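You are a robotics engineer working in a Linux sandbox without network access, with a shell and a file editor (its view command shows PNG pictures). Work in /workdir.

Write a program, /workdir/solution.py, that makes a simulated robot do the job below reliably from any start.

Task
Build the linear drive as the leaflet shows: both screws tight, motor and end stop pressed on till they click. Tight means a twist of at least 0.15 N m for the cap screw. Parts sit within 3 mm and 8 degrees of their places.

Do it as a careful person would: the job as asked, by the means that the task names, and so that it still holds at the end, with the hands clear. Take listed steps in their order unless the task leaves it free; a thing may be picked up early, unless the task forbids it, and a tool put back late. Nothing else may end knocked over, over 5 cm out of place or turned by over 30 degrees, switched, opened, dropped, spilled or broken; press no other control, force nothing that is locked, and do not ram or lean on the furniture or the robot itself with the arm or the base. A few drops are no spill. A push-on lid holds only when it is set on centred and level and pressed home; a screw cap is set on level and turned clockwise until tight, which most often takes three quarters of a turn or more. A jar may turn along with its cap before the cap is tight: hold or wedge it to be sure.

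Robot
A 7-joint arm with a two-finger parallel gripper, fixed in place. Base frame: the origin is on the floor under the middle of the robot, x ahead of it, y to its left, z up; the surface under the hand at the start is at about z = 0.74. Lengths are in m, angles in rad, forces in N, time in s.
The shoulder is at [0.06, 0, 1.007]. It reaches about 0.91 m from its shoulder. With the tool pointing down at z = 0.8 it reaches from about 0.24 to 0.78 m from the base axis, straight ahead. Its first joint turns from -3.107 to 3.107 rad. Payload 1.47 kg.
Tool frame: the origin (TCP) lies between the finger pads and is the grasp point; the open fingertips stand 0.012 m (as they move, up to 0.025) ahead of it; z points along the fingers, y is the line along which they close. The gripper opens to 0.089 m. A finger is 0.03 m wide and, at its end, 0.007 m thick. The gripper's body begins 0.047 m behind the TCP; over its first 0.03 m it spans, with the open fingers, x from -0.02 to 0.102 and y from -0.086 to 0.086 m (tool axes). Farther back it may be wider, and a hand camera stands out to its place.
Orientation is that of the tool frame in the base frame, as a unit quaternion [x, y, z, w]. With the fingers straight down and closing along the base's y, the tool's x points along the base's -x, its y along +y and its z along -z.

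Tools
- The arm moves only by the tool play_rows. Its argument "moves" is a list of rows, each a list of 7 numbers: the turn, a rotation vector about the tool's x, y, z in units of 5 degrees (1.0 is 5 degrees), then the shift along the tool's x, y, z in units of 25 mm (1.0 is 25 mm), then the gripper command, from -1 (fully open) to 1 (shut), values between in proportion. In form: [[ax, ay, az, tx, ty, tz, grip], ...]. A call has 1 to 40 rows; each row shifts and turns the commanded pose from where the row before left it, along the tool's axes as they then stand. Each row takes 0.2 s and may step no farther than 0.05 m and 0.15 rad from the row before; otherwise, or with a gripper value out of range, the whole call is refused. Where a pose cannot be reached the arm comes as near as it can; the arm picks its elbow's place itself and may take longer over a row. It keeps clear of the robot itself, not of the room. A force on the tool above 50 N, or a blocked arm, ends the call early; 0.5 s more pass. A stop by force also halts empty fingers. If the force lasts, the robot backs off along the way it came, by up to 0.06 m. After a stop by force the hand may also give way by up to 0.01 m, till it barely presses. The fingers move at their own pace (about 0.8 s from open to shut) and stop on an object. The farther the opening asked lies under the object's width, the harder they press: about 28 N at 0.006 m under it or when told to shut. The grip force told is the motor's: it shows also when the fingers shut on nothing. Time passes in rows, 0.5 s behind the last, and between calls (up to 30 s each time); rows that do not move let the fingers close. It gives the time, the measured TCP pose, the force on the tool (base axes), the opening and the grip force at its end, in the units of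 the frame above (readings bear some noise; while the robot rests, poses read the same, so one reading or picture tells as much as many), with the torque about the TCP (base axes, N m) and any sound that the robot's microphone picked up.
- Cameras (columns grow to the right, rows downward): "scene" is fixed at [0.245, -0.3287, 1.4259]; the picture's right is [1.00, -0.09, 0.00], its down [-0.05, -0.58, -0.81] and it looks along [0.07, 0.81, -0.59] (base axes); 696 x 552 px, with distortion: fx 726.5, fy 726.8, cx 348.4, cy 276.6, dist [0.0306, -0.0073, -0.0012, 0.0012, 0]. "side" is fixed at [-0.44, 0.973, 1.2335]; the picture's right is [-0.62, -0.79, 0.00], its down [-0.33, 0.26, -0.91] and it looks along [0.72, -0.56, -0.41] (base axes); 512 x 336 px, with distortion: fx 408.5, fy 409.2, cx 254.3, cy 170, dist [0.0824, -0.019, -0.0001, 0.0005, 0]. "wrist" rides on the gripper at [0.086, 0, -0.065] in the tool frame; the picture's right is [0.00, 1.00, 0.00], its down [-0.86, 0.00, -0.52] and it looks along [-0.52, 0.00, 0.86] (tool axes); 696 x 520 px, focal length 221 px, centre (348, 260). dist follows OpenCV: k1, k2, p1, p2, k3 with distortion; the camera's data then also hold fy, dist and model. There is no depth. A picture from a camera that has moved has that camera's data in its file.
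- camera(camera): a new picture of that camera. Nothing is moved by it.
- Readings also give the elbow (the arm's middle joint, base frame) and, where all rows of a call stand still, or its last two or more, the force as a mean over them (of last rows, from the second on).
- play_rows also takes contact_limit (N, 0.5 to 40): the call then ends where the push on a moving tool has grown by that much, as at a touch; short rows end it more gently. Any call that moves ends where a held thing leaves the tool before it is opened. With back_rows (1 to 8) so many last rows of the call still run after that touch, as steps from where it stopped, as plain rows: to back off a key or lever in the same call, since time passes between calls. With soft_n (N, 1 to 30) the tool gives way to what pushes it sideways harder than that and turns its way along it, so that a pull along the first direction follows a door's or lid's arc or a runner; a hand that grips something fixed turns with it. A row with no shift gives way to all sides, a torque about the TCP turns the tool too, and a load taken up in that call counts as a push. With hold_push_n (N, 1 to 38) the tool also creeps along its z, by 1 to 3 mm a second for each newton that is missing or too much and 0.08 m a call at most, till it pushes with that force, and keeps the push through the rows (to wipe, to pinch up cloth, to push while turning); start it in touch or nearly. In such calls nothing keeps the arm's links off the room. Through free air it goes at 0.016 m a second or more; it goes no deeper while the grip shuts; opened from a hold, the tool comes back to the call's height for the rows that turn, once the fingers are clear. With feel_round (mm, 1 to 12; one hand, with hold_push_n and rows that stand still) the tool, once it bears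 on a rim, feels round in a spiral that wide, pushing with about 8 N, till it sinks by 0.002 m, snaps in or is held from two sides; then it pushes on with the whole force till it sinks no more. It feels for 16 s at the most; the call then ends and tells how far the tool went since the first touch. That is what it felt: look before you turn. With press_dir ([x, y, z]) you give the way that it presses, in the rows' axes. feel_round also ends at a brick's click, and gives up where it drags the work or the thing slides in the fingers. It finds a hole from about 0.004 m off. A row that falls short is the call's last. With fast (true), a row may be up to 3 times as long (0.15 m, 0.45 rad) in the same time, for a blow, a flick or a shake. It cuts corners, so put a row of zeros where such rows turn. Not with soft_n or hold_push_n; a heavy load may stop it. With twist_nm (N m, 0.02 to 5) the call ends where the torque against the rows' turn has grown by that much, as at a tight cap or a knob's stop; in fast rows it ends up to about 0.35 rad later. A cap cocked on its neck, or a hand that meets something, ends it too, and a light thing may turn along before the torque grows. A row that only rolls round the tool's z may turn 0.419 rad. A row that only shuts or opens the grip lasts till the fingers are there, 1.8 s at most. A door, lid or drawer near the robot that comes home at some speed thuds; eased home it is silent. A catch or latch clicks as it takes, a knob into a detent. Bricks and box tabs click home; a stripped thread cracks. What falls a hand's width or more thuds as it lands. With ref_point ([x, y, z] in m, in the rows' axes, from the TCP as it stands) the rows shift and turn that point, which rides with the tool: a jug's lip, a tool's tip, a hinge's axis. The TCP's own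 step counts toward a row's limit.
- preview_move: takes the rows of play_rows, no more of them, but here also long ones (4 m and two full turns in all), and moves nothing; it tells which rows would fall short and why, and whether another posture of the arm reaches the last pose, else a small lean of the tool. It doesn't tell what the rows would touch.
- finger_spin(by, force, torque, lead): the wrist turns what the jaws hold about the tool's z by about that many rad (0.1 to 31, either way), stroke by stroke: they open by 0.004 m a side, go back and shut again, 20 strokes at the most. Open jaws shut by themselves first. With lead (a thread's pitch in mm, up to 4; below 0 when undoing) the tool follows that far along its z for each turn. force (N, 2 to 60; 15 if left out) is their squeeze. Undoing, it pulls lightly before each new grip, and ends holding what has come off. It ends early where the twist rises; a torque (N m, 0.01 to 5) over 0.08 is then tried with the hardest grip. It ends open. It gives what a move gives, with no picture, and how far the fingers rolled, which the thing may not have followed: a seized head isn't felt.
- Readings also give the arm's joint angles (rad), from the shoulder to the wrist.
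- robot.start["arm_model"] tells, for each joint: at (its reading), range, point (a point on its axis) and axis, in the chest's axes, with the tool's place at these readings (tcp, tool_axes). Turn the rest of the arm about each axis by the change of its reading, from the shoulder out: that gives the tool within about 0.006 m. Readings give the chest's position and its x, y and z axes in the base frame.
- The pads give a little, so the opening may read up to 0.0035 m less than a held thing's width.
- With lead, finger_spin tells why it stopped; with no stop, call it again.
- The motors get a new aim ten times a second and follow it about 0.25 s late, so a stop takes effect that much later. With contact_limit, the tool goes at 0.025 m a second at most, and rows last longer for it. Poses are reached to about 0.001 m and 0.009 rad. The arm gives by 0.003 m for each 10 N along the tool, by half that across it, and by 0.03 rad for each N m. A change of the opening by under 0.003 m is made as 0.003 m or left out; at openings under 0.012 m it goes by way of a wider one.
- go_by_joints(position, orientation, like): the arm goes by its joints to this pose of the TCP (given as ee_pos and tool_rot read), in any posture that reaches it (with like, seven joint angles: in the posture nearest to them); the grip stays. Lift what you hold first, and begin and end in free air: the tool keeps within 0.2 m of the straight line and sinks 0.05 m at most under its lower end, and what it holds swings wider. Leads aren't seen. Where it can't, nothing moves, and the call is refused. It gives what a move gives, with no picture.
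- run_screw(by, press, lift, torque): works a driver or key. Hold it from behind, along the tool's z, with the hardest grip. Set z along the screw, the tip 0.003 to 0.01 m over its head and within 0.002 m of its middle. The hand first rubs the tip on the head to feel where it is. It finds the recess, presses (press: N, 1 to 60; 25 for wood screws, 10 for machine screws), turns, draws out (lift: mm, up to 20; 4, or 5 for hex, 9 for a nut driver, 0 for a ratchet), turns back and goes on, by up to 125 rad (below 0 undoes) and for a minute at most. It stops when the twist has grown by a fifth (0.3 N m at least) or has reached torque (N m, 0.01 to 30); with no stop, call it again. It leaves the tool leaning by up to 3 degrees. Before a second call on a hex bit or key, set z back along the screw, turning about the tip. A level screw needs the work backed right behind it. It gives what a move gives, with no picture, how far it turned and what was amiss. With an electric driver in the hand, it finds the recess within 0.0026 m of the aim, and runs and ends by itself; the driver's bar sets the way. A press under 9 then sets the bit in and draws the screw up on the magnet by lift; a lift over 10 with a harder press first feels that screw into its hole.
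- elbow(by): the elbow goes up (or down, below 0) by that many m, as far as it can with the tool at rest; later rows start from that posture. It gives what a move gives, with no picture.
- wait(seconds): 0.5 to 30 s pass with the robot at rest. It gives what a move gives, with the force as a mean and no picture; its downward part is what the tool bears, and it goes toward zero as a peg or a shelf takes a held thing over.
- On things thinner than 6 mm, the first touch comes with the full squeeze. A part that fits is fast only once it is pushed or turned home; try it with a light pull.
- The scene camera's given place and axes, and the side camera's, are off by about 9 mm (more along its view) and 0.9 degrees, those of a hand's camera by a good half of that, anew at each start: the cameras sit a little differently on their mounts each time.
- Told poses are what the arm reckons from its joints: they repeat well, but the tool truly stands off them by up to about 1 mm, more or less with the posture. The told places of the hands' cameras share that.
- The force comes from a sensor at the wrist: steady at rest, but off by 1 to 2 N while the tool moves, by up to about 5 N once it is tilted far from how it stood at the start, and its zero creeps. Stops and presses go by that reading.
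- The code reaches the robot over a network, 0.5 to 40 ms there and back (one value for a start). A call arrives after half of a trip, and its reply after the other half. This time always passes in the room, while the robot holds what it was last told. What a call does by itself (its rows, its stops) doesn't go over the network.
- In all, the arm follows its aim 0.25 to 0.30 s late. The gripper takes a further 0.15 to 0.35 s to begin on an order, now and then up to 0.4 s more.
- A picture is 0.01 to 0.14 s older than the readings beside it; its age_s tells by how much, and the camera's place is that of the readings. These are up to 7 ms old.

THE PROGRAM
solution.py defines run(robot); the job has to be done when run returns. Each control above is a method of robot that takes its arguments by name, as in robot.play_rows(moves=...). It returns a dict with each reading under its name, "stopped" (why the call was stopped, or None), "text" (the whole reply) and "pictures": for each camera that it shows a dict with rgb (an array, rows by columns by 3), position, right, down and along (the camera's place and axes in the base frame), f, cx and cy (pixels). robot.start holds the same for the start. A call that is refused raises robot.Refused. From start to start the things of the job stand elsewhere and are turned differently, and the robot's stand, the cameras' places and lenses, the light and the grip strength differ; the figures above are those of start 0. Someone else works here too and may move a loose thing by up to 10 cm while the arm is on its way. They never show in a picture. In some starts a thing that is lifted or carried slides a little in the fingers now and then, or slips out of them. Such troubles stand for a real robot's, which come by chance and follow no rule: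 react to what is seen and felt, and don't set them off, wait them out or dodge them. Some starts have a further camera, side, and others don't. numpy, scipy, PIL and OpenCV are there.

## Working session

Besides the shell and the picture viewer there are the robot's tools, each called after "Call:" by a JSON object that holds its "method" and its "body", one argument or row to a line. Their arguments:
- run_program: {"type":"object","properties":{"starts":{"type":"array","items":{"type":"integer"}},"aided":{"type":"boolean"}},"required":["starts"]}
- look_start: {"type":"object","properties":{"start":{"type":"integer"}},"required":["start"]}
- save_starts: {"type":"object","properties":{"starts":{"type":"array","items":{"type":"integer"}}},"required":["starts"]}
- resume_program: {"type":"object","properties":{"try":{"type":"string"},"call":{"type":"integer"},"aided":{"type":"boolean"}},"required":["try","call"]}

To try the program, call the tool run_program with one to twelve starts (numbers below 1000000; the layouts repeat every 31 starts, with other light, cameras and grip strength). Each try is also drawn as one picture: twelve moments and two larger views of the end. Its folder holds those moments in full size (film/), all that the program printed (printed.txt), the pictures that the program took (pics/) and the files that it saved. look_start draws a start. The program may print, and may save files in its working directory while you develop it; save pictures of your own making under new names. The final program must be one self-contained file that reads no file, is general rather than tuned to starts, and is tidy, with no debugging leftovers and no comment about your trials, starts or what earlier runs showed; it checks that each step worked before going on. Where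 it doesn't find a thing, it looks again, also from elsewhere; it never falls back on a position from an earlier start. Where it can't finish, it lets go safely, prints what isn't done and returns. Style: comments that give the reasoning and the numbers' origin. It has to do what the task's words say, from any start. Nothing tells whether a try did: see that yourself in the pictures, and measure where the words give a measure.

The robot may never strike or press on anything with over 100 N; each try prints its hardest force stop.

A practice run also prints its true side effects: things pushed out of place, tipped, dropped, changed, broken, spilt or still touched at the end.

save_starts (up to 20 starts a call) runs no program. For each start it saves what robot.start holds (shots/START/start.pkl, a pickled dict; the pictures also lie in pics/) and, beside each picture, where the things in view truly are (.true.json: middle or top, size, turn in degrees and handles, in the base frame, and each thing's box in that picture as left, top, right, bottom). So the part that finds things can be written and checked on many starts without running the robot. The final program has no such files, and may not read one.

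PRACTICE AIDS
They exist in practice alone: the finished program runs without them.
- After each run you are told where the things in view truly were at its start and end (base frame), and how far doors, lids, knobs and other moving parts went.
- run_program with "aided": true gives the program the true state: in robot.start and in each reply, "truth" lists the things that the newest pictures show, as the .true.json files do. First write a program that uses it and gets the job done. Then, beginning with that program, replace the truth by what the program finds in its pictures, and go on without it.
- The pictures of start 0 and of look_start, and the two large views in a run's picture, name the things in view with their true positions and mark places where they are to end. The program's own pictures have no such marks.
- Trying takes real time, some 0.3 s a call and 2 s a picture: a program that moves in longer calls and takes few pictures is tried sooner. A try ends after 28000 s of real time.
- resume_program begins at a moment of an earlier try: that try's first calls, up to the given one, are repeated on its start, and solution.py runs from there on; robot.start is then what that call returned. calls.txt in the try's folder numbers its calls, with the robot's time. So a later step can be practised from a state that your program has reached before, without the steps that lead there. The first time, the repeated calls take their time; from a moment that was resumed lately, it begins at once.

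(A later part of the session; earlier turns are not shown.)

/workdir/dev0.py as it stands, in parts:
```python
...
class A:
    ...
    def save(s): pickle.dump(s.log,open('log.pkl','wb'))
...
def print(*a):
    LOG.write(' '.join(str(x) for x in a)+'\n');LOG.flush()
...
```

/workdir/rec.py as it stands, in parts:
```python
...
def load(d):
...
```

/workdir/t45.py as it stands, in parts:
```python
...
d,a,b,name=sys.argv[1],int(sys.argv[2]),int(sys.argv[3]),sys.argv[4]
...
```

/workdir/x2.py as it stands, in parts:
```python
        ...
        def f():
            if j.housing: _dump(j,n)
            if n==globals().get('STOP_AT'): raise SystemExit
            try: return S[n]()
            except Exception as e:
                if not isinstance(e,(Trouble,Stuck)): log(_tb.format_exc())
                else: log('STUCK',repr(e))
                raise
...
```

```bash
cd /workdir && grep -n "" runs/039_start211/log.txt | sed -n '/INSTALL screw/,$p' | cut -c1-200 | head -90
```

```text
46:295 476s INSTALL screw
47:  295 476s pick screw [0.3125 0.2962 0.7505] w 13 lean 0 cost 0.1
48:   picked w 0.0132 F 28 err (-0.3 -1.1 -0.5|0 tilt 0/1) share 0.74
49:    315 504s hold err (0.2 -0.6 0.2|0 tilt 0/2) 
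50:    322 512s inserted h 0.3 lean -0 guide (0.9 -1.0 -0.6|-0 tilt 0/0)
51:    inspect True 0.80 seat (-0.5 -0.6 -0.5|0 tilt 0/0)
52:326 517s INSTALL screw
53:  326 517s pick screw [0.5663 0.5358 0.7505] w 13 lean -15 cost 0.4
54:   picked w 0.0115 F 28 err (-0.3 -1.4 -0.5|0 tilt 0/0) share 0.74
55:   !! 340 547s travel Trouble('a part has slipped out of the fingers')
56:   341 549s LOOK AGAIN screw [0.186  0.5746 0.7953] lastfit 0.66 55 (-221.0 108.6 -1.7|0 tilt 0/0)
57:   closely screw 1.49 [0.1528 0.5813 0.7505]
58:   362 574s found screw [0.1528 0.5813 0.7505] (0.8 -0.7 0.5|0 tilt 180/180)
59:  SHIFT screw
60:  362 574s pick screw [0.1528 0.5813 0.7505] w 13 lean -8 cost 0.2
61:   picked w 0.0127 F 28 err (0.8 -0.3 -0.5|0 tilt 180/180) share 0.69
62:    381 622s hold err (0.6 0.1 0.3|0 tilt 180/180) 
63:    391 635s inserted h 0.2 lean -7 guide (0.9 -1.1 -0.6|0 tilt 0/0)
64:   395 640s LOOK AGAIN screw [0.0858 0.5366 0.7507] lastfit 0.53 52 (0.8 -0.4 0.7|0 tilt 180/180)
65:   closely screw 1.60 [0.0861 0.5362 0.7505]
66:   408 654s found screw [0.0861 0.5362 0.7505] (1.1 -0.8 0.5|0 tilt 180/180)
67:  SHIFT screw
68:  408 654s pick screw [0.0861 0.5362 0.7505] w 13 lean 0 cost 0.2
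69:   picked w 0.0127 F 27 err (0.8 -0.7 -0.5|0 tilt 180/180) share 0.57
70:    425 696s hold err (1.0 -0.9 0.1|0 tilt 180/180) 
71:    432 706s inserted h 0.1 lean -0 guide (0.9 -1.1 -0.6|0 tilt 0/0)
72:   436 710s LOOK AGAIN screw [0.0845 0.537  0.7506] lastfit 0.37 50 (1.5 0.0 0.6|0 tilt 180/180)
73:   closely screw 1.57 [0.0841 0.5367 0.7505]
74:   449 725s found screw [0.0841 0.5367 0.7505] (1.1 -0.3 0.5|0 tilt 180/180)
75:  SHIFT screw
76:  449 725s pick screw [0.0841 0.5367 0.7505] w 13 lean 0 cost 0.2
77:   picked w 0.0132 F 28 err (0.9 -1.2 -0.5|0 tilt 180/180) share 0.59
78:    464 764s hold err (0.8 -1.7 -0.4|0 tilt 180/180) 
79:    474 777s inserted h -0.0 lean 0 guide (0.9 -1.1 -0.6|0 tilt 0/0)
80:   478 781s LOOK AGAIN screw [0.0862 0.5366 0.7505] lastfit 0.44 50 (1.2 -1.4 0.5|0 tilt 180/180)
81:   closely screw 1.54 [0.0858 0.5371 0.7505]
82:   492 799s found screw [0.0858 0.5371 0.7505] (0.8 -0.9 0.5|0 tilt 180/180)
83:  SHIFT screw
84:  492 799s pick screw [0.0858 0.5371 0.7505] w 13 lean -0 cost 0.2
85:   picked w 0.0127 F 28 err (0.8 -1.2 -0.5|0 tilt 180/180) share 0.66
86:    509 838s hold err (0.7 -0.9 0.0|0 tilt 180/180) 
87:    519 851s inserted h 0.0 lean -0 guide (0.9 -1.1 -0.6|0 tilt 0/0)
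88:   523 855s LOOK AGAIN screw [0.0848 0.5373 0.7505] lastfit 0.46 51 (unseen)
89:   closely screw 1.51 [0.0847 0.5381 0.7505]
90:   537 873s found screw [0.0847 0.5381 0.7505] (unseen)
91:  SHIFT screw
92:  537 873s pick screw [0.0847 0.5381 0.7505] w 13 lean -22 cost 0.3
93:   picked w 0.0132 F 28 err (0.8 -0.3 -0.5|0 tilt 180/180) share 0.51
94:    553 914s hold err (0.4 0.6 -0.4|0 tilt 180/180) 
95:    555 919s inserted h -0.2 lean -22 guide (0.9 -1.1 -0.6|0 tilt 0/0)
96:   559 924s LOOK AGAIN screw [0.0851 0.5368 0.7503] lastfit 0.59 52 (unseen)
97:   closely screw 1.62 [0.0854 0.5361 0.7505]
98:   571 938s found screw [0.0854 0.5361 0.7505] (unseen)
99:  SHIFT screw
100:  571 938s pick screw [0.0854 0.5361 0.7505] w 13 lean -30 cost 0.4
101:   picked w 0.0132 F 27 err (0.7 0.2 0.5|0 tilt 180/180) share 0.66
102:    586 975s hold err (0.9 0.2 -0.6|0 tilt 180/180) 
103:    593 985s inserted h -0.2 lean -30 guide (0.9 -1.1 -0.6|0 tilt 0/0)
104:   597 989s LOOK AGAIN screw [0.0855 0.5373 0.7503] lastfit 0.31 55 (1.5 0.3 0.3|0 tilt 180/180)
105:   closely screw 1.58 [0.0851 0.5367 0.7505]
106:   610 1006s found screw [0.0851 0.5367 0.7505] (1.1 -0.3 0.5|0 tilt 180/180)
107:  SHIFT screw
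108:  610 1006s pick screw [0.0851 0.5367 0.7505] w 13 lean 7 cost 0.2
109:   picked w 0.0127 F 28 err (-0.3 0.2 -0.5|0 tilt 180/180) share 0.63
110:    629 1047s hold err (0.2 -0.3 -0.4|0 tilt 180/180) 
111:    631 1052s inserted h 0.1 lean 7 guide (0.9 -1.1 -0.6|0 tilt 0/0)
112:   635 1056s LOOK AGAIN screw [0.0861 0.5362 0.7506] lastfit 0.39 50 (0.1 0.2 0.6|0 tilt 180/180)
113:   closely screw 1.58 [0.0869 0.5358 0.7505]
114:   648 1070s found screw [0.0869 0.5358 0.7505] (0.9 -0.2 0.5|0 tilt 180/180)
115:  SHIFT screw
116:  648 1070s pick screw [0.0869 0.5358 0.7505] w 13 lean 22 cost 0.3
117:   picked w 0.0127 F 28 err (0.3 -0.8 -0.5|0 tilt 180/180) share 0.59
118:    665 1098s hold err (1.0 -0.4 -0.3|0 tilt 180/180) 
119:    667 1103s inserted h -0.1 lean 22 guide (0.9 -1.1 -0.6|0 tilt 0/0)
120:   671 1107s LOOK AGAIN screw [0.0855 0.5369 0.7504] lastfit 0.49 51 (0.5 -1.1 0.4|0 tilt 180/180)
121:   closely screw 1.50 [0.0853 0.537  0.7505]
122:   683 1120s found screw [0.0853 0.537  0.7505] (0.3 -1.0 0.5|0 tilt 180/180)
123:  SHIFT screw
124:  683 1120s pick screw [0.0853 0.537  0.7505] w 13 lean 0 cost 0.2
125:   picked w 0.0132 F 28 err (0.7 -0.3 -0.5|0 tilt 180/180) share 0.60
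126:    700 1152s hold err (1.1 -0.9 0.3|0 tilt 180/180) 
127:    706 1161s inserted h -0.1 lean -0 guide (0.9 -1.1 -0.6|0 tilt 0/0)
128:   710 1165s LOOK AGAIN screw [0.085  0.5371 0.7504] lastfit 0.43 51 (unseen)
129:   closely screw 1.54 [0.0843 0.5373 0.7505]
130:   723 1180s found screw [0.0843 0.5373 0.7505] (unseen)
131:  SHIFT screw
132:  723 1180s pick screw [0.0843 0.5373 0.7505] w 13 lean -23 cost 0.3
133:   picked w 0.0127 F 28 err (1.1 -0.8 -0.5|0 tilt 180/180) share 0.53
134:    738 1210s hold err (1.4 -0.8 0.7|0 tilt 180/180) 
135:    740 1216s inserted h 0.1 lean -22 guide (0.9 -1.1 -0.6|0 tilt 0/0)
```

```bash
cd /workdir && grep -n "" runs/039_start205/log.txt | sed -n '/INSTALL key/,$p' | cut -c1-190 | head -70
```

```text
65:374 573s INSTALL key
66:  374 573s pick key [ 0.5947 -0.0547  0.798 ] w 18 lean 0 cost 0.0
67:   picked w 0.0178 F 26 err (-0.1 0.8 0.0|-0 tilt 0/0) share 0.87
68:    393 597s hold err (-1.1 0.1 18.7|-0 tilt 0/0) 
69:   !! 394 599s tighten Trouble('the hand met something')
70:  PUT ASIDE key
71:   !! 397 602s travel Trouble('a part has slipped out of the fingers')
72:   398 604s LOOK AGAIN key [0.6333 0.0067 0.8517] lastfit 0.86 316 (-34.7 -136.3 -15.3|-76 tilt 1/0)
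73:   closely key 1.68 [0.449 0.031 0.749]
74:   424 637s found key [0.449 0.031 0.749] (-0.0 0.0 -0.0|0 tilt 90/90)
75:  SHIFT key
76:  424 637s pick key [0.449 0.031 0.749] w 76 lean -30 cost 2.9
77:   picked w 0.0759 F 26 err (-0.1 -0.1 -0.0|0 tilt 90/90) share 0.88
78:   !! REFUSED go_by_joints [0.452 0.104 0.84 ] [ 0.09 -0.08 -0.03  2.88 -0.63 -0.26 -0.67] from [0.22, -0.255, -0.019, 2.833, -1.134, 0.382, -1.372] it found no way there; nothing moved
79:    451 703s hold err (0.0 -0.5 0.1|0 tilt 0/0) 
80:    461 717s inserted h 0.2 lean 60 guide (-0.7 0.2 -6.6|0 tilt 0/5)
81:   465 722s LOOK AGAIN key [ 0.5949 -0.0545  0.7982] lastfit 0.91 90 (0.9 0.5 0.2|0 tilt 0/0)
82:   closely key 1.76 [ 0.5945 -0.0544  0.798 ]
83:   478 737s found key [ 0.5946 -0.0544  0.798 ] (0.6 0.6 -0.0|0 tilt 0/0)
84:  478 737s pick key [ 0.5946 -0.0544  0.798 ] w 18 lean -0 cost 0.0
85:   picked w 0.0178 F 26 err (0.7 0.1 -0.0|1 tilt 0/0) share 0.87
86:    498 790s hold err (-0.9 0.5 0.2|0 tilt 0/0) 
87:      stroke 503 14 from [666.2 143.5 807.9] to [666.3 141.5 802.1] yaw -54 T 0.0  
88:    506 801s hold err (-0.3 -0.4 -0.7|0 tilt 0/0) 
89:      stroke 511 14 from [666.  142.1 802.3] to [666.4 141.5 801.2] yaw -54 T 0.01  
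90:    514 814s hold err (-0.8 0.4 0.0|0 tilt 0/0) 
91:      stroke 521 28 from [666.  142.  802.6] to [666.3 141.4 800.1] yaw -54 T 0.0  
92:    524 832s hold err (-1.0 -0.0 0.2|-0 tilt 0/0) 
93:      stroke 530 28 from [666.1 141.9 800.2] to [666.3 141.7 799. ] yaw -54 T 0.0  
94:    533 849s hold err (-0.4 -0.3 -0.4|0 tilt 0/1) 
95:      stroke 537 28 from [666.3 142.  799.6] to [666.6 141.7 798. ] yaw -54 T 0.0  
96:    540 864s hold err (-0.7 0.1 0.0|1 tilt 0/0) 
97:      stroke 544 28 from [666.4 142.3 798.2] to [666.3 141.8 797. ] yaw -54 T 0.0  
98:    547 880s hold err (-0.6 0.2 -0.3|-0 tilt 0/0) 
99:      stroke 551 28 from [666.3 142.4 797.2] to [666.5 141.6 796. ] yaw -54 T -0.01  
100:    554 895s hold err (-0.3 0.1 -0.5|1 tilt 0/1) 
101:      stroke 558 28 from [666.1 141.8 798.3] to [666.9 141.6 795.7] yaw 94 T -0.15  stopped in row 10: the torque grew by th
102:      stroke 559 13 from [666.9 141.6 795.7] to [666.8 141.5 795.6] yaw 6 T 0.0  stopped in row 6: the torque grew by the
103:    562 909s hold err (0.2 0.7 -0.8|0 tilt 1/2) 
104:    562 909s tight (-0.9 0.4 -0.5|0 tilt 0/5)
105:    569 920s hold err (-0.4 0.1 0.1|-0 tilt 0/0) 
106:   !! 570 922s tighten Trouble('the hand met something')
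107:  PUT ASIDE key
108:    579 943s hold err (-0.0 0.3 -0.0|0 tilt 0/1) 
109:    589 957s inserted h -0.2 lean 0 guide (0.6 1.0 -6.6|0 tilt 0/5)
110:   593 962s LOOK AGAIN key [ 0.5951 -0.0542  0.7978] lastfit 0.56 285 (0.1 -1.2 -0.2|0 tilt 0/2)
111:   closely key 1.40 [ 0.5947 -0.0515  0.798 ]
112:   611 982s found key [ 0.5947 -0.0529  0.798 ] (-0.3 0.1 -0.0|-0 tilt 2/2)
113:  611 982s pick key [ 0.5947 -0.0529  0.798 ] w 18 lean -2 cost 1.0
114:   picked w 0.0178 F 26 err (-0.7 0.7 -0.0|-0 tilt 2/2) share 0.86
115:    627 1019s hold err (-1.1 -0.2 0.2|-0 tilt 0/1) 
116:   !! 628 1021s tighten Trouble('the hand met something')
117:  PUT ASIDE key
118:    634 1031s hold err (0.2 1.5 0.5|0 tilt 0/1) 
119:    644 1045s inserted h 0.1 lean -0 guide (0.6 1.0 -6.6|0 tilt 0/5)
120:   648 1050s LOOK AGAIN key [ 0.5949 -0.0543  0.7981] lastfit 0.66 282 (-0.1 1.7 0.1|-0 tilt 0/0)
121:   closely key 1.55 [ 0.595  -0.0558  0.798 ]
122:   666 1070s found key [ 0.5948 -0.0551  0.798 ] (-0.2 0.9 -0.0|-0 tilt 1/0)
123:  666 1070s pick key [ 0.5948 -0.0551  0.798 ] w 18 lean -1 cost 1.0
124:   picked w 0.0178 F 26 err (-0.8 0.3 -0.0|1 tilt 1/1) share 0.84
125:    685 1112s hold err (-0.3 0.2 0.2|-0 tilt 0/0) 
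126:   !! 686 1114s tighten Trouble('the hand met something')
127:  PUT ASIDE key
128:    695 1132s hold err (0.0 -0.0 0.2|0 tilt 0/1) 
129:    701 1143s inserted h 0.2 lean -0 guide (0.6 1.0 -6.6|0 tilt 0/5)
130:   705 1147s LOOK AGAIN key [ 0.5948 -0.054   0.7982] lastfit 0.70 287 (-0.2 1.0 0.2|-1 tilt 0/0)
131:   closely key 1.56 [ 0.5944 -0.0547  0.798 ]
132:   723 1168s found key [ 0.5945 -0.0545  0.798 ] (-0.5 0.5 -0.0|-0 tilt 0/0)
133:  723 1168s pick key [ 0.5945 -0.0545  0.798 ] w 18 lean 0 cost 2.0
134:   picked w 0.0178 F 26 err (0.0 0.8 0.0|-0 tilt 0/0) share 0.87
```

```bash
cd /workdir && cat t45.py; python t45.py runs/039_start205 374 399 "" | cut -c1-230; ls runs/039_start205/pics | sed -n '1,400p' | tr '\n' ' ' | cut -c1-1500; sed -n '380,400p' runs/039_start205/calls.txt | cut -c1-200
```

```text
from vz import *
import sys
d,a,b,name=sys.argv[1],int(sys.argv[2]),int(sys.argv[3]),sys.argv[4]
for l in rec.load(d):
    if a<=l['n']<=b:
        o=l['out']
        if l['name']=='camera': print('   cam',[(t['name'][:12],t['centre'],t['yaw'],t['tilt']) for t in o['truth'] if any(k in t['name'] for k in name.split(','))]);continue
        if len(sys.argv)>5 and not o['stopped']: continue
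        print('  ',l['n'],{k:v for k,v in l['kw'].items() if k not in('moves','like','position','orientation')},len(l['kw'].get('moves',[])),o['ee_pos'],'yaw %.0f'%(yaw_of(pose(turn=Rotation.from_quat(o['tool_rot']).as_rotvec()))/DEG),o['ft_force'],o.get('heard') or '',(o['stopped'] or '')[:18])
000_scene.json 000_scene.png 000_side.json 000_side.png 000_wrist.json 000_wrist.png 008_wrist.json 008_wrist.png 014_wrist.json 014_wrist.png 021_wrist.json 021_wrist.png 028_wrist.json 028_wrist.png 034_wrist.json 034_wrist.png 040_wrist.json 040_wrist.png 046_wrist.json 046_wrist.png 052_wrist.json 052_wrist.png 058_wrist.json 058_wrist.png 063_wrist.json 063_wrist.png 070_wrist.json 070_wrist.png 076_wrist.json 076_wrist.png 083_wrist.json 083_wrist.png 091_wrist.json 091_wrist.png 095_wrist.json 095_wrist.png 1003_wrist.json 1003_wrist.png 1009_wrist.json 1009_wrist.png 1014_wrist.json 1014_wrist.png 101_wrist.json 101_wrist.png 1021_wrist.json 1021_wrist.png 1028_wrist.json 1028_wrist.png 1035_wrist.json 1035_wrist.png 1045_wrist.json 1045_wrist.png 1048_wrist.json 1048_wrist.png 1053_wrist.json 1053_wrist.png 105_wrist.json 105_wrist.png 1060_wrist.json 1060_wrist.png 1066_wrist.json 1066_wrist.png 1071_wrist.json 1071_wrist.png 1078_wrist.json 1078_wrist.png 1088_wrist.json 1088_wrist.png 1099_wrist.json 1099_wrist.png 1110_wrist.json 1110_wrist.png 1112_wrist.json 1112_wrist.png 1117_wrist.json 1117_wrist.png 111_wrist.json 111_wrist.png 1124_wrist.json 1124_wrist.png 1130_wrist.json 1130_wrist.png 1135_wrist.json 1135_wrist.png 1139_wrist.json 1139_wrist.png 1146_wrist.json 1146_wrist.png 114_wrist.json 114_wrist.png 1154_wrist.json 1154_wrist.png 1158_wrist.json 1158_wrist.png 1160_wrist.json 1160_wrist.png 1165_wrist.json 1165_wrist.png 1172_wrist.json 1172_wrist.
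380 582.3 s play_rows
381 582.3 s camera
382 583.6 s play_rows
383 584.6 s play_rows
384 585.5 s play_rows
385 586.5 s play_rows
386 589.2 s play_rows
387 590.7 s play_rows
388 590.7 s camera
389 593.1 s play_rows
390 594.5 s play_rows
391 596.3 s go_by_joints
392 597.0 s play_rows
393 597.0 s camera
394 598.6 s play_rows
395 600.8 s go_by_joints
396 601.5 s play_rows
397 602.5 s play_rows
398 604.0 s play_rows
399 606.0 s play_rows
400 608.0 s go_by_jointsTraceback (most recent call last):
  File "/workdir/t45.py", line 4, in <module>
    for l in rec.load(d):
             ~~~~~~~~^^^
  File "/workdir/rec.py", line 4, in load
    L=[];f=open(f'/workdir/runs/{d}/rec.pkl','rb')
           ~~~~^^^^^^^^^^^^^^^^^^^^^^^^^^^^^^^^^^^
FileNotFoundError: [Errno 2] No such file or directory: '/workdir/runs/runs/039_start205/rec.pkl'
```

```bash
cd /workdir && python t45.py 039_start205 380 401 "key,housing,screw" | cut -c1-330; python - <<'EOF'
from PIL import Image
import glob
fs=[f'runs/039_start205/pics/{n}_wrist.png' for n in (388,393)]
fs=[f for f in sorted(glob.glob('runs/039_start205/pics/[34]*_wrist.png')) if 380<=int(f.split('/')[-1][:3])<=412]
print(fs)
ims=[Image.open(f) for f in fs[:4]]
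W=Image.new('RGB',(696*2,520*2))
for i,m in enumerate(ims): W.paste(m,(i%2*696,i//2*520))
W.save('v/a.png')
EOF
```

```text
   380 {} 4 [0.5943, -0.0541, 0.8989] yaw 90 [-0.3, -0.3, -0.1]  
   cam [('blue housing', [0.63, 0.2, 0.795], -90.0, 0), ('cap screw', [0.593, 0.257, 0.797], -100.0, 0), ('cap screw', [0.667, 0.142, 0.797], 45.0, 0), ('tee handled ', [0.595, -0.055, 0.798], -90.0, 0), ('gear housing', [0.63, 0.2, 0.77], -90.0, 0)]
   382 {} 2 [0.5957, -0.0542, 0.894] yaw 90 [-0.3, -0.1, 0.0]  
   383 {} 2 [0.5946, -0.0542, 0.8941] yaw 90 [-0.2, -0.1, -0.1]  
   384 {} 2 [0.5946, -0.0541, 0.894] yaw 90 [-0.1, -0.1, -0.3]  
   385 {} 2 [0.5957, -0.0542, 0.8941] yaw 90 [-0.1, 0.0, 0.0]  
   386 {'contact_limit': 4} 11 [0.5948, -0.0543, 0.8489] yaw 90 [0.0, -0.2, -0.1]  
   387 {} 2 [0.5949, -0.0542, 0.8491] yaw 90 [-0.1, 0.0, 0.0]  
   cam [('blue housing', [0.63, 0.2, 0.795], -90.0, 0), ('cap screw', [0.593, 0.257, 0.797], -100.0, 0), ('cap screw', [0.667, 0.142, 0.797], 45.0, 0), ('tee handled ', [0.595, -0.055, 0.798], -90.0, 0), ('gear housing', [0.63, 0.2, 0.77], -90.0, 0)]
   389 {} 7 [0.5944, -0.0543, 0.899] yaw 90 [-0.1, -0.2, -0.9]  
   390 {} 2 [0.5944, -0.0543, 0.9153] yaw 90 [-0.3, -0.2, -0.7]  
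   391 {} 0 [0.6669, 0.1429, 0.937] yaw 166 [-0.1, -0.1, -0.7]  
   392 {} 1 [0.6669, 0.1429, 0.9368] yaw 166 [0.0, 0.0, -0.8]  
   cam [('blue housing', [0.63, 0.2, 0.795], -90.0, 0), ('cap screw', [0.593, 0.257, 0.797], -100.0, 0), ('cap screw', [0.667, 0.142, 0.797], 45.0, 0), ('tee handled ', [0.668, 0.143, 0.867], -14.0, 0), ('gear housing', [0.63, 0.2, 0.77], -90.0, 0)]
   394 {'contact_limit': 8} 2 [0.6665, 0.1429, 0.9311] yaw 166 [-0.2, -0.1, 0.0]  stopped in row 1: 
   395 {} 0 [0.6351, 0.0225, 0.8885] yaw 91 [3.4, 7.7, -4.5]  
   396 {} 1 [0.6353, 0.0221, 0.8886] yaw 91 [3.0, 7.3, -4.0]  
   397 {} 2 [0.6338, 0.007, 0.9028] yaw 90 [-0.3, -0.2, -0.2]  stopped in row 2: 
   398 {} 2 [0.6336, 0.0068, 0.9028] yaw 90 [-0.1, 0.0, -0.1] thud, thud, thud 
   399 {'contact_limit': 10} 4 [0.6341, 0.0067, 0.9326] yaw 90 [-0.1, -0.1, -0.3]  
   400 {} 0 [0.6335, -0.0037, 0.957] yaw 90 [-0.2, 0.2, -0.2]  
   401 {} 1 [0.6334, -0.0034, 0.9581] yaw 90 [0.0, 0.0, -0.2]  
['runs/039_start205/pics/385_wrist.png', 'runs/039_start205/pics/392_wrist.png', 'runs/039_start205/pics/397_wrist.png', 'runs/039_start205/pics/409_wrist.png', 'runs/039_start205/pics/412_wrist.png']
```

View /workdir/v/a.png

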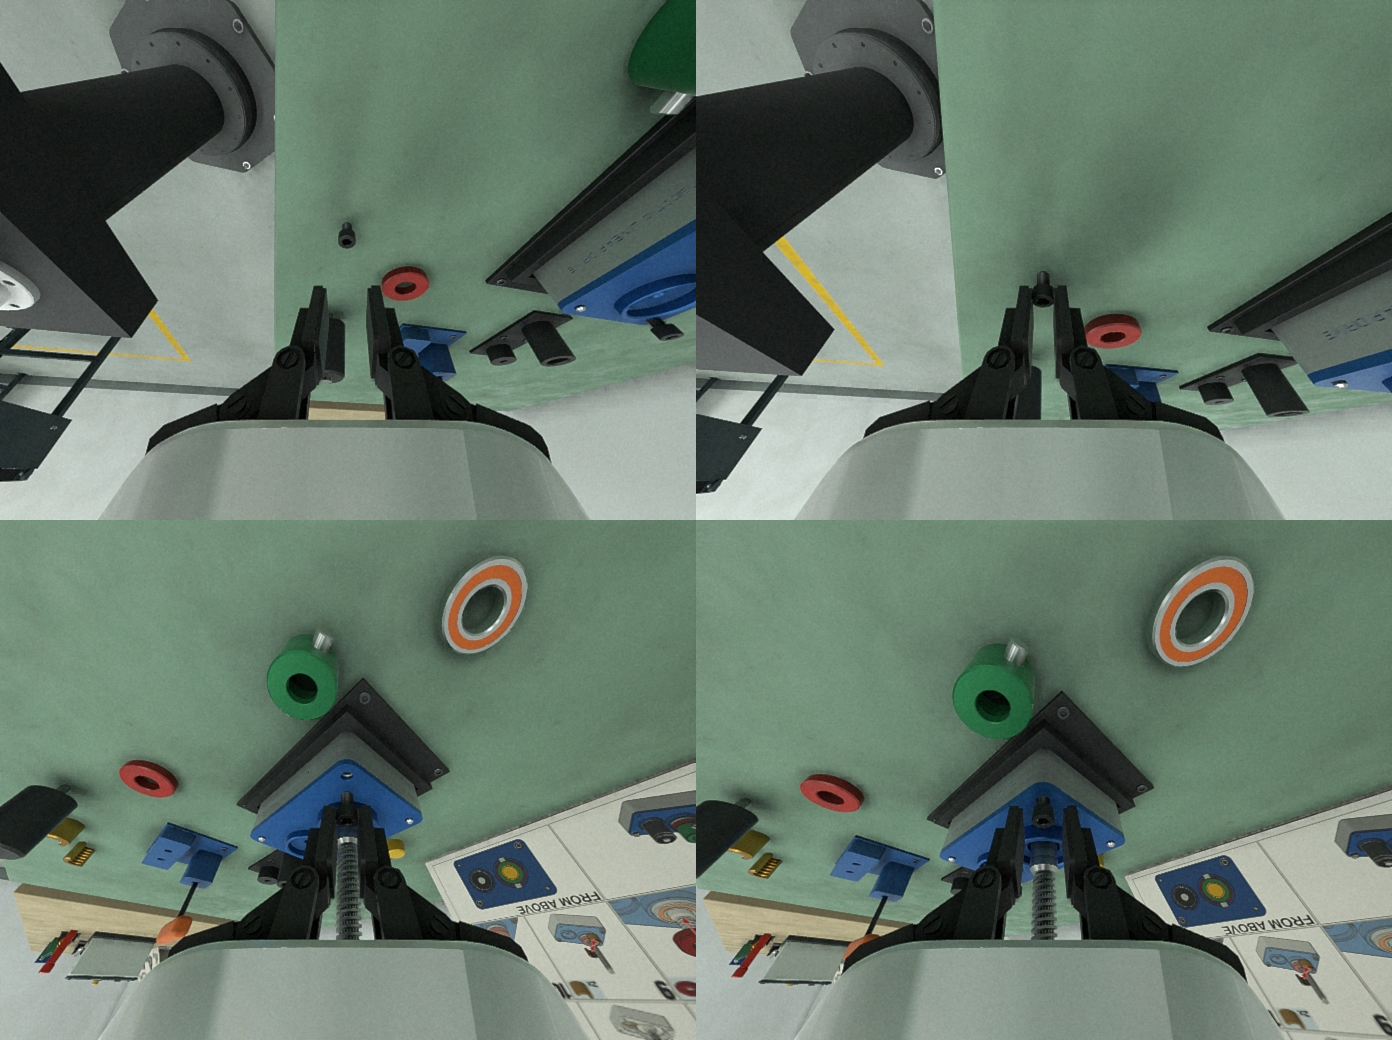

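```bash
cd /workdir && cat rec.py; python - <<'EOF'
import rec,glob
from PIL import Image
L=rec.load('039_start205')
cams=[l['n'] for l in L if l['name']=='camera']
fs=sorted(glob.glob('runs/039_start205/pics/*_wrist.png'),key=lambda f:int(f.split('/')[-1].split('_')[0]))[1:]
m=dict(zip(cams,fs))
ims=[Image.open(m[n]).crop((148,120,548,520)).resize((600,600)) for n in (388,393,[c for c in cams if c>490][0],[c for c in cams if c>400][0])]
W=Image.new('RGB',(1200,1200))
for i,x in enumerate(ims): W.paste(x,(i%2*600,i//2*600))
W.save('v/a.png')
EOF
```

```text
import pickle,cv2,numpy as np,glob,os
np.set_printoptions(precision=4,suppress=True,linewidth=200)
def load(d):
    L=[];f=open(f'/workdir/runs/{d}/rec.pkl','rb')
    try:
        while 1: L.append(pickle.load(f))
    except (EOFError,pickle.UnpicklingError): pass
    files=sorted(glob.glob(f'/workdir/runs/{d}/pics/*.png'),key=lambda f:int(os.path.basename(f).split('_')[0]));files=[f for f in files if int(os.path.basename(f).split('_')[0])>0]
    cams=[l for l in L if l['name']=='camera']
    for l,f in zip(cams[::-1],files[::-1]): l['file']=f
    return L
def shots(d,tag=None): return [l for l in load(d) if l['name']=='camera' and (tag is None or l['tag'].startswith(tag))]
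def pic(l):
    p=dict(next(iter(l['out']['pictures'].values())));p['rgb']=cv2.imread(l['file'])[...,::-1].copy();return p
```

View /workdir/v/a.png

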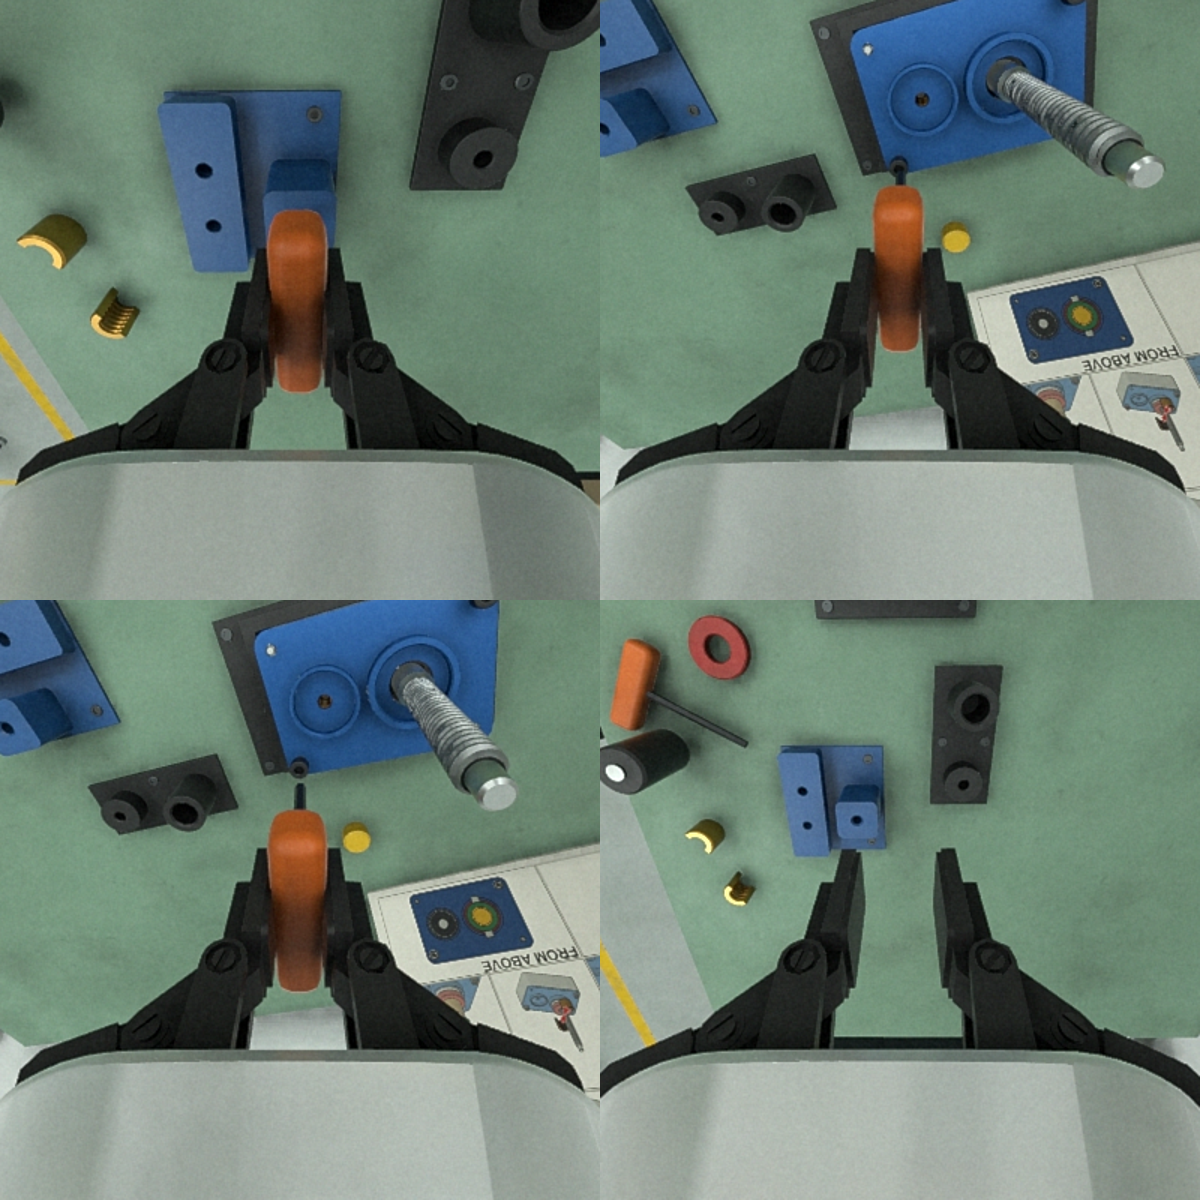

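```bash
cd /workdir && for s in 212 191; do echo == $s; sed -n '/FORCED/,/INSTALL carriage/p' runs/039_start$s/log.txt | cut -c1-150 | head -48; done
```

```text
== 212
   FORCED lay half nut
  783 1260s pick half nut [0.0496 0.5173 0.753 ] w 30 lean -30 cost 1.0
   picked w 0.0301 F 27 err (0.4 1.4 0.0|2 tilt 0/0) share 0.81
   !! REFUSED go_by_joints [0.109 0.526 0.804] [ 1.24  0.45 -0.05  2.11 -1.81 -0.33  0.04] from [1.623, 0.295, 0.031, 2.292, -1.166, 0.405, -1.279] it
    807 1293s hold err (0.4 1.2 -0.3|-45 tilt 90/90) 
    817 1305s inserted h -1.7 lean 60 guide (0.6 0.2 -0.6|-0 tilt 0/0)
   821 1310s LOOK AGAIN half nut [0.2126 0.4825 0.7537] lastfit 0.70 102 (-0.4 -0.5 6.7|80 tilt 90/90)
   closely half nut 1.68 [0.213  0.4836 0.7483]
   834 1324s found half nut [0.213  0.4836 0.7483] (0.0 0.6 1.3|54 tilt 89/90)
834 1324s INSTALL half nut
  834 1324s pick half nut [0.275  0.2915 0.753 ] w 30 lean -38 cost 2.8
   picked w 0.0301 F 28 err (0.7 1.1 -0.0|1 tilt 0/0) share 0.79
    851 1357s hold err (0.4 -0.5 -0.2|1 tilt 0/0) 
    861 1373s inserted h 0.2 lean -38 guide (1.7 0.5 -0.6|-0 tilt 0/0)
    inspect True 0.61 seat (-0.4 0.9 0.0|1 tilt 0/0)
865 1381s INSTALL half nut
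  SHIFT half nut
  865 1381s pick half nut [0.213  0.4836 0.7483] w 26 lean -30 cost 1.3
   picked w 0.0259 F 27 err (0.7 -0.5 1.3|-127 tilt 89/90) share 0.64
    885 1413s hold err (0.3 -0.5 0.3|-2 tilt 89/88) SLID [1.0366 0.     0.0917] 8.6
    895 1426s inserted h 1.9 lean 52 guide (1.5 0.6 -0.6|-0 tilt 0/0)
   899 1430s LOOK AGAIN half nut [0.2129 0.4842 0.7569] lastfit 0.39 40 (13.9 -12.8 9.9|-2 tilt 88/90)
   closely half nut 1.73 [0.2    0.4967 0.7475]
   913 1444s found half nut [0.2    0.4967 0.7475] (1.0 -0.3 0.5|-18 tilt 91/90)
  SHIFT half nut
  913 1444s pick half nut [0.2    0.4967 0.7475] w 30 lean -31 cost 1.0
   picked w 0.0301 F 28 err (0.5 0.1 0.6|-18 tilt 91/90) share 0.60
   !! REFUSED go_by_joints [0.208 0.475 0.806] [ 0.95  0.45 -0.03  2.15 -1.86 -0.47 -0.17] from [1.26, 0.281, -0.007, 2.334, -1.45, 0.19, -1.306] it f
    934 1484s hold err (-0.1 1.0 0.8|4 tilt 0/0) 
    944 1497s inserted h 1.0 lean 60 guide (1.5 0.6 -0.6|-0 tilt 0/0)
   948 1501s LOOK AGAIN half nut [0.2138 0.4837 0.754 ] lastfit 0.66 86 (-0.2 0.7 1.0|5 tilt 0/0)
   closely half nut 1.62 [0.2148 0.4832 0.753 ]
   961 1516s found half nut [0.2148 0.4832 0.753 ] (0.8 0.2 0.0|-3 tilt 0/0)
  961 1516s pick half nut [0.2148 0.4832 0.753 ] w 30 lean -38 cost 0.2
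   picked w 0.0301 F 28 err (1.6 0.1 0.0|-3 tilt 0/0) share 0.85
    978 1550s hold err (0.1 1.0 -0.2|-6 tilt 0/0) 
    981 1558s inserted h 0.3 lean -39 guide (1.6 0.5 -0.6|-0 tilt 0/0)
    inspect True 0.62 seat (-0.3 -0.2 0.0|-6 tilt 0/0)
    seam 1.0 [46.0, -134.0] housing -46
    squeeze True
STEP 998 the carriage
998 1594s INSTALL carriage
== 191
   FORCED lay half nut
  600 968s pick half nut [0.5293 0.1423 0.753 ] w 30 lean -30 cost 1.2
   picked w 0.0300 F 28 err (-0.4 -0.5 -0.0|4 tilt 0/0) share 0.78
   !! REFUSED go_by_joints [0.536 0.105 0.821] [-0.15  0.35 -0.    2.38 -1.44 -0.46 -0.09] from [0.229, 0.155, -0.021, 2.449, -0.993, 0.164, -0.688] i
   !! REFUSED go_by_joints [0.541 0.082 0.811] [-0.35  0.76 -0.02  2.12 -1.57 -1.04  0.31] from [-0.81, 0.414, 0.696, 2.454, -1.257, -0.234, -0.4] it 
    628 1002s hold err (-0.6 -0.0 -0.3|-107 tilt 90/90) 
    635 1011s inserted h -1.5 lean 60 guide (0.3 -0.3 -0.6|-0 tilt 0/0)
   639 1016s LOOK AGAIN half nut [0.5504 0.0975 0.7539] lastfit 0.49 96 (-1.6 -2.5 6.9|-152 tilt 90/90)
   closely half nut 1.73 [0.5521 0.1    0.748 ]
   651 1029s found half nut [0.5521 0.1    0.748 ] (0.1 -0.0 1.0|78 tilt 90/90)
651 1029s INSTALL half nut
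  651 1029s pick half nut [0.1924 0.505  0.753 ] w 30 lean -38 cost 0.7
   picked w 0.0300 F 28 err (-0.1 0.0 -0.0|1 tilt 0/0) share 0.83
    675 1071s hold err (-0.3 0.0 -0.3|1 tilt 0/0) 
    681 1083s inserted h 0.2 lean -38 guide (0.7 -0.2 -0.6|-0 tilt 0/0)
    inspect True 0.47 seat (-0.7 -0.1 0.0|2 tilt 0/0)
685 1090s INSTALL half nut
  SHIFT half nut
  685 1090s pick half nut [0.5521 0.1    0.748 ] w 26 lean -30 cost 1.4
   picked w 0.0259 F 28 err (-0.4 -0.7 1.0|-93 tilt 90/90) share 0.74
   !! REFUSED go_by_joints [0.546 0.083 0.848] [ 0.03  0.18  0.    2.67 -0.38 -0.47 -0.09] from [0.223, 0.113, -0.028, 2.388, -0.859, 0.354, 0.96] it 
    710 1130s hold err (0.4 -1.2 4.1|-0 tilt 89/90) SLID [ 3.7008  0.     -2.0896] -0.0
    717 1139s inserted h 4.1 lean 61 guide (0.4 -0.3 -0.6|0 tilt 0/0)
   721 1144s LOOK AGAIN half nut [0.5538 0.0992 0.7588] lastfit 0.41 39 (7.8 10.2 11.8|-1 tilt 90/90)
   closely half nut 1.76 [0.5467 0.0892 0.7475]
   735 1159s found half nut [0.5467 0.0892 0.7475] (0.7 0.2 0.5|1 tilt 90/90)
  SHIFT half nut
  735 1159s pick half nut [0.5467 0.0892 0.7475] w 30 lean 45 cost 1.8
   picked w 0.0300 F 28 err (-0.3 -0.2 0.4|1 tilt 90/90) share 0.83
    754 1199s hold err (0.3 -0.2 0.1|2 tilt 0/0) 
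    758 1206s inserted h -0.1 lean -44 guide (0.4 -0.3 -0.6|0 tilt 0/0)
   762 1210s LOOK AGAIN half nut [0.5531 0.0703 0.7529] lastfit 0.80 47 (0.1 -0.7 -0.1|3 tilt 0/0)
   closely half nut 1.86 [0.5531 0.0708 0.753 ]
   774 1223s found half nut [0.5531 0.0708 0.753 ] (0.1 -0.2 0.0|2 tilt 0/0)
  774 1223s pick half nut [0.5531 0.0708 0.753 ] w 30 lean -38 cost 0.3
   picked w 0.0300 F 28 err (-0.2 -0.3 0.0|3 tilt 0/0) share 0.75
    797 1266s hold err (0.4 -0.5 0.0|3 tilt 0/1) 
    806 1280s inserted h 0.2 lean -38 guide (0.7 -0.1 -0.6|0 tilt 0/0)
    inspect True 0.51 seat (0.8 -0.7 0.0|2 tilt 0/0)
    seam -2.5 [40.0, -140.0] housing -45
    squeeze True
STEP 823 the carriage
823 1316s INSTALL carriage
```

```bash
cd /workdir && sed -n '/INSTALL screw/,/INSTALL carriage/p' runs/039_start208/log.txt | grep -v stroke | cut -c1-150 | awk '!/hold err/ || /SLID/' | head -90; echo; sed -n '/INSTALL gear/,/INSTALL pinion/p' runs/039_start209/log.txt | cut -c1-150
```

```text
336 529s INSTALL screw
  336 529s pick screw [ 0.5623 -0.0194  0.7505] w 13 lean 0 cost 0.1
   picked w 0.0132 F 28 err (-0.7 1.6 0.5|0 tilt 0/0) share 0.72
    356 560s inserted h 0.6 lean 0 guide (-1.3 0.2 -0.6|0 tilt 0/0)
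    inspect True 0.84 seat (-1.0 1.0 -0.5|0 tilt 0/0)
360 565s INSTALL screw
  360 565s pick screw [ 0.4213 -0.0018  0.7589] w 13 lean -12 cost 0.5
   picked w 0.0115 F 28 err (1.4 3.2 0.9|0 tilt 5/1) share 0.78
   !! 464 673s insert Trouble("the screw won't go home")
  PUT ASIDE screw
    482 722s inserted h 0.9 lean -15 guide (-0.2 -0.1 -0.6|0 tilt 0/0)
   486 727s LOOK AGAIN screw [ 0.5717 -0.0794  0.7514] lastfit 0.87 191 (2.7 3.6 1.4|0 tilt 0/0)
   closely screw 1.73 [ 0.5694 -0.0826  0.7505]
   498 740s found screw [ 0.5694 -0.0826  0.7505] (0.4 0.4 0.5|0 tilt 0/0)
  498 740s pick screw [ 0.5694 -0.0826  0.7505] w 13 lean -15 cost 0.3
   picked w 0.0132 F 28 err (0.5 0.7 -0.5|0 tilt 0/0) share 0.76
    525 791s inserted h 0.4 lean -15 guide (-0.5 -0.3 -0.6|0 tilt 0/0)
    inspect True 0.73 seat (-0.7 -0.1 -0.5|0 tilt 0/0)
STEP 529 tightening the screws
529 796s INSTALL key
  529 796s pick key [0.4944 0.0455 0.798 ] w 18 lean 0 cost 0.0
   picked w 0.0180 F 28 err (-0.0 1.3 0.0|1 tilt 0/0) share 0.82
    549 822s hold err (-2.0 -0.2 -0.0|0 tilt 0/0) SLID [ 0.0062 -0.      3.25  ] -0.0
    624 955s tight (-0.9 0.7 0.5|0 tilt 0/0)
    657 1005s hold err (-1.2 -0.7 0.2|-0 tilt 1/2) SLID [ 0.0012 -0.      1.75  ] 0.0
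    708 1102s hold err (-1.6 -2.1 0.8|-0 tilt 0/5) SLID [-0.0041 -0.      3.5   ] 0.0
   !! 709 1106s tighten Trouble('the key has slid in the fingers or misses the screw, which is not tight')
  PUT ASIDE key
    723 1129s inserted h 0.2 lean -0 guide (-0.5 0.2 -0.6|-0 tilt 0/0)
   727 1134s LOOK AGAIN key [0.4946 0.0444 0.7982] lastfit 0.82 295 (-0.4 1.4 0.2|-0 tilt 0/4)
   closely key 1.55 [0.4952 0.0434 0.798 ]
   745 1155s found key [0.4945 0.0424 0.7979] (-0.5 -0.6 -0.1|-0 tilt 3/4)
  745 1155s pick key [0.4945 0.0424 0.7979] w 18 lean -3 cost 0.0
   picked w 0.0180 F 28 err (-1.5 -2.0 -0.1|0 tilt 3/4) share 0.78
    777 1219s tight (0.0 0.6 0.5|0 tilt 0/0)
    794 1246s inserted h 0.0 lean -0 guide (-0.4 0.1 -0.6|-0 tilt 0/0)
    inspect True 0.80 seat (-2.0 -0.1 -0.0|-0 tilt 0/2)
    spindle (0.5 -0.4 -0.0|0 tilt 1/1)
STEP 805 the orange bearing
805 1256s INSTALL orange bearing
  805 1256s pick orange bearing [0.3602 0.3757 0.746 ] w 42 lean -46 cost 0.3
   picked w 0.0420 F 28 err (-0.2 -0.2 0.0|0 tilt 0/0) share 0.61
    831 1297s inserted h 5.3 lean -46 guide (-0.8 -0.8 -0.6|-1 tilt 0/0)
    inspect True 0.46 seat (-0.9 -0.6 0.0|0 tilt 0/0)
    patted (-0.9 -0.6 0.0|0 tilt 0/0)
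STEP 843 the ring
843 1328s INSTALL ring
  843 1328s pick ring [0.3982 0.161  0.745 ] w 46 lean -38 cost 0.1
   picked w 0.0456 F 28 err (0.6 0.9 0.0|0 tilt 0/0) share 0.79
    872 1370s inserted h 0.1 lean -38 guide (-0.8 -1.1 -0.6|-1 tilt 0/0)
    inspect True 0.47 seat (-0.3 -0.1 0.0|0 tilt 0/0)
STEP 876 the half nuts
876 1378s INSTALL half nut
  876 1378s pick half nut [0.305  0.4561 0.753 ] w 30 lean -38 cost 0.7
   picked w 0.0300 F 28 err (-0.5 -0.1 -0.0|-2 tilt 0/0) share 0.84
    905 1419s inserted h -0.3 lean -38 guide (0.8 -0.9 -0.6|-0 tilt 0/0)
    inspect True 0.55 seat (-0.2 -0.7 0.0|-3 tilt 0/0)
909 1427s INSTALL half nut
  909 1427s pick half nut [0.6497 0.3814 0.753 ] w 30 lean -38 cost 0.3
   picked w 0.0295 F 28 err (0.6 1.4 0.0|7 tilt 0/0) share 0.82
   !! 925 1455s travel Trouble('a part has slipped out of the fingers')
   926 1456s LOOK AGAIN half nut [0.6496 0.3815 0.8821] lastfit 0.83 89 (0.6 1.5 129.1|7 tilt 0/0)
   closely half nut 0.14 [0.605  0.3747 0.7658]
   closely half nut 1.72 [0.6259 0.3186 0.753 ]
   965 1507s found half nut [0.6259 0.3186 0.753 ] (-0.1 -0.4 0.0|-1 tilt 0/0)
  SHIFT half nut
  965 1507s pick half nut [0.6259 0.3186 0.753 ] w 15 lean 7 cost 0.3
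   !! 975 1540s pick Trouble('the fingers did not close on the half nut')
   975 1540s LOOK AGAIN half nut [0.6264 0.3183 0.753 ] lastfit 0.94 111 (0.4 -0.7 0.0|1 tilt 0/0)
   closely half nut 1.70 [0.6197 0.3164 0.753 ]
   996 1568s found half nut [0.6197 0.3164 0.753 ] (-0.3 -0.6 0.0|1 tilt 0/0)
  SHIFT half nut
  996 1568s pick half nut [0.6197 0.3164 0.753 ] w 15 lean -0 cost 0.3
   picked w 0.0149 F 28 err (-0.0 0.2 -0.0|-0 tilt 0/0) share 0.84
    1023 1629s inserted h 0.1 lean 1 guide (0.2 -0.6 -0.6|-1 tilt 0/0)
  1027 1634s pick half nut [0.391  0.3808 0.7531] w 30 lean -38 cost 0.2
   picked w 0.0300 F 28 err (0.0 -1.2 0.1|-1 tilt 0/0) share 0.78
    1047 1664s inserted h -0.1 lean -38 guide (1.1 -0.8 -0.6|-1 tilt 0/0)
    inspect True 0.43 seat (0.4 -0.7 0.0|-2 tilt 0/0)
    seam 2.0 [-179.0, 1.0] housing -91
    squeeze True
STEP 1069 the carriage
1069 1706s INSTALL carriage

113 187s INSTALL gear
  113 187s pick gear [0.1365 0.3904 0.7515] w 34 lean 0 cost 0.3
   !! 128 212s pick Trouble('the fingers did not close on the gear')
   128 212s LOOK AGAIN gear [0.1356 0.3904 0.7515] lastfit 0.91 252 (-0.4 0.4 0.5|0 tilt 0/0)
   closely gear 0.09 [0.1344 0.3792 0.7732]
   closely gear 1.81 [0.206  0.3209 0.7515]
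   159 252s found gear [0.206  0.3209 0.7515] (0.0 -0.1 0.5|0 tilt 0/0)
  159 252s pick gear [0.206  0.3209 0.7515] w 34 lean -15 cost 0.4
   picked w 0.0340 F 28 err (0.7 0.7 -0.5|0 tilt 0/0) share 0.82
    175 292s hold err (0.1 0.8 0.0|0 tilt 0/0) 
    185 304s inserted h -0.0 lean -15 guide (0.6 -0.1 -0.1|-0 tilt 0/0)
    inspect True 0.89 seat (-0.5 -0.1 0.5|0 tilt 0/0)
    gear (0.0 -0.0 0.5|-0 tilt 0/0)
197 319s INSTALL pinion
```

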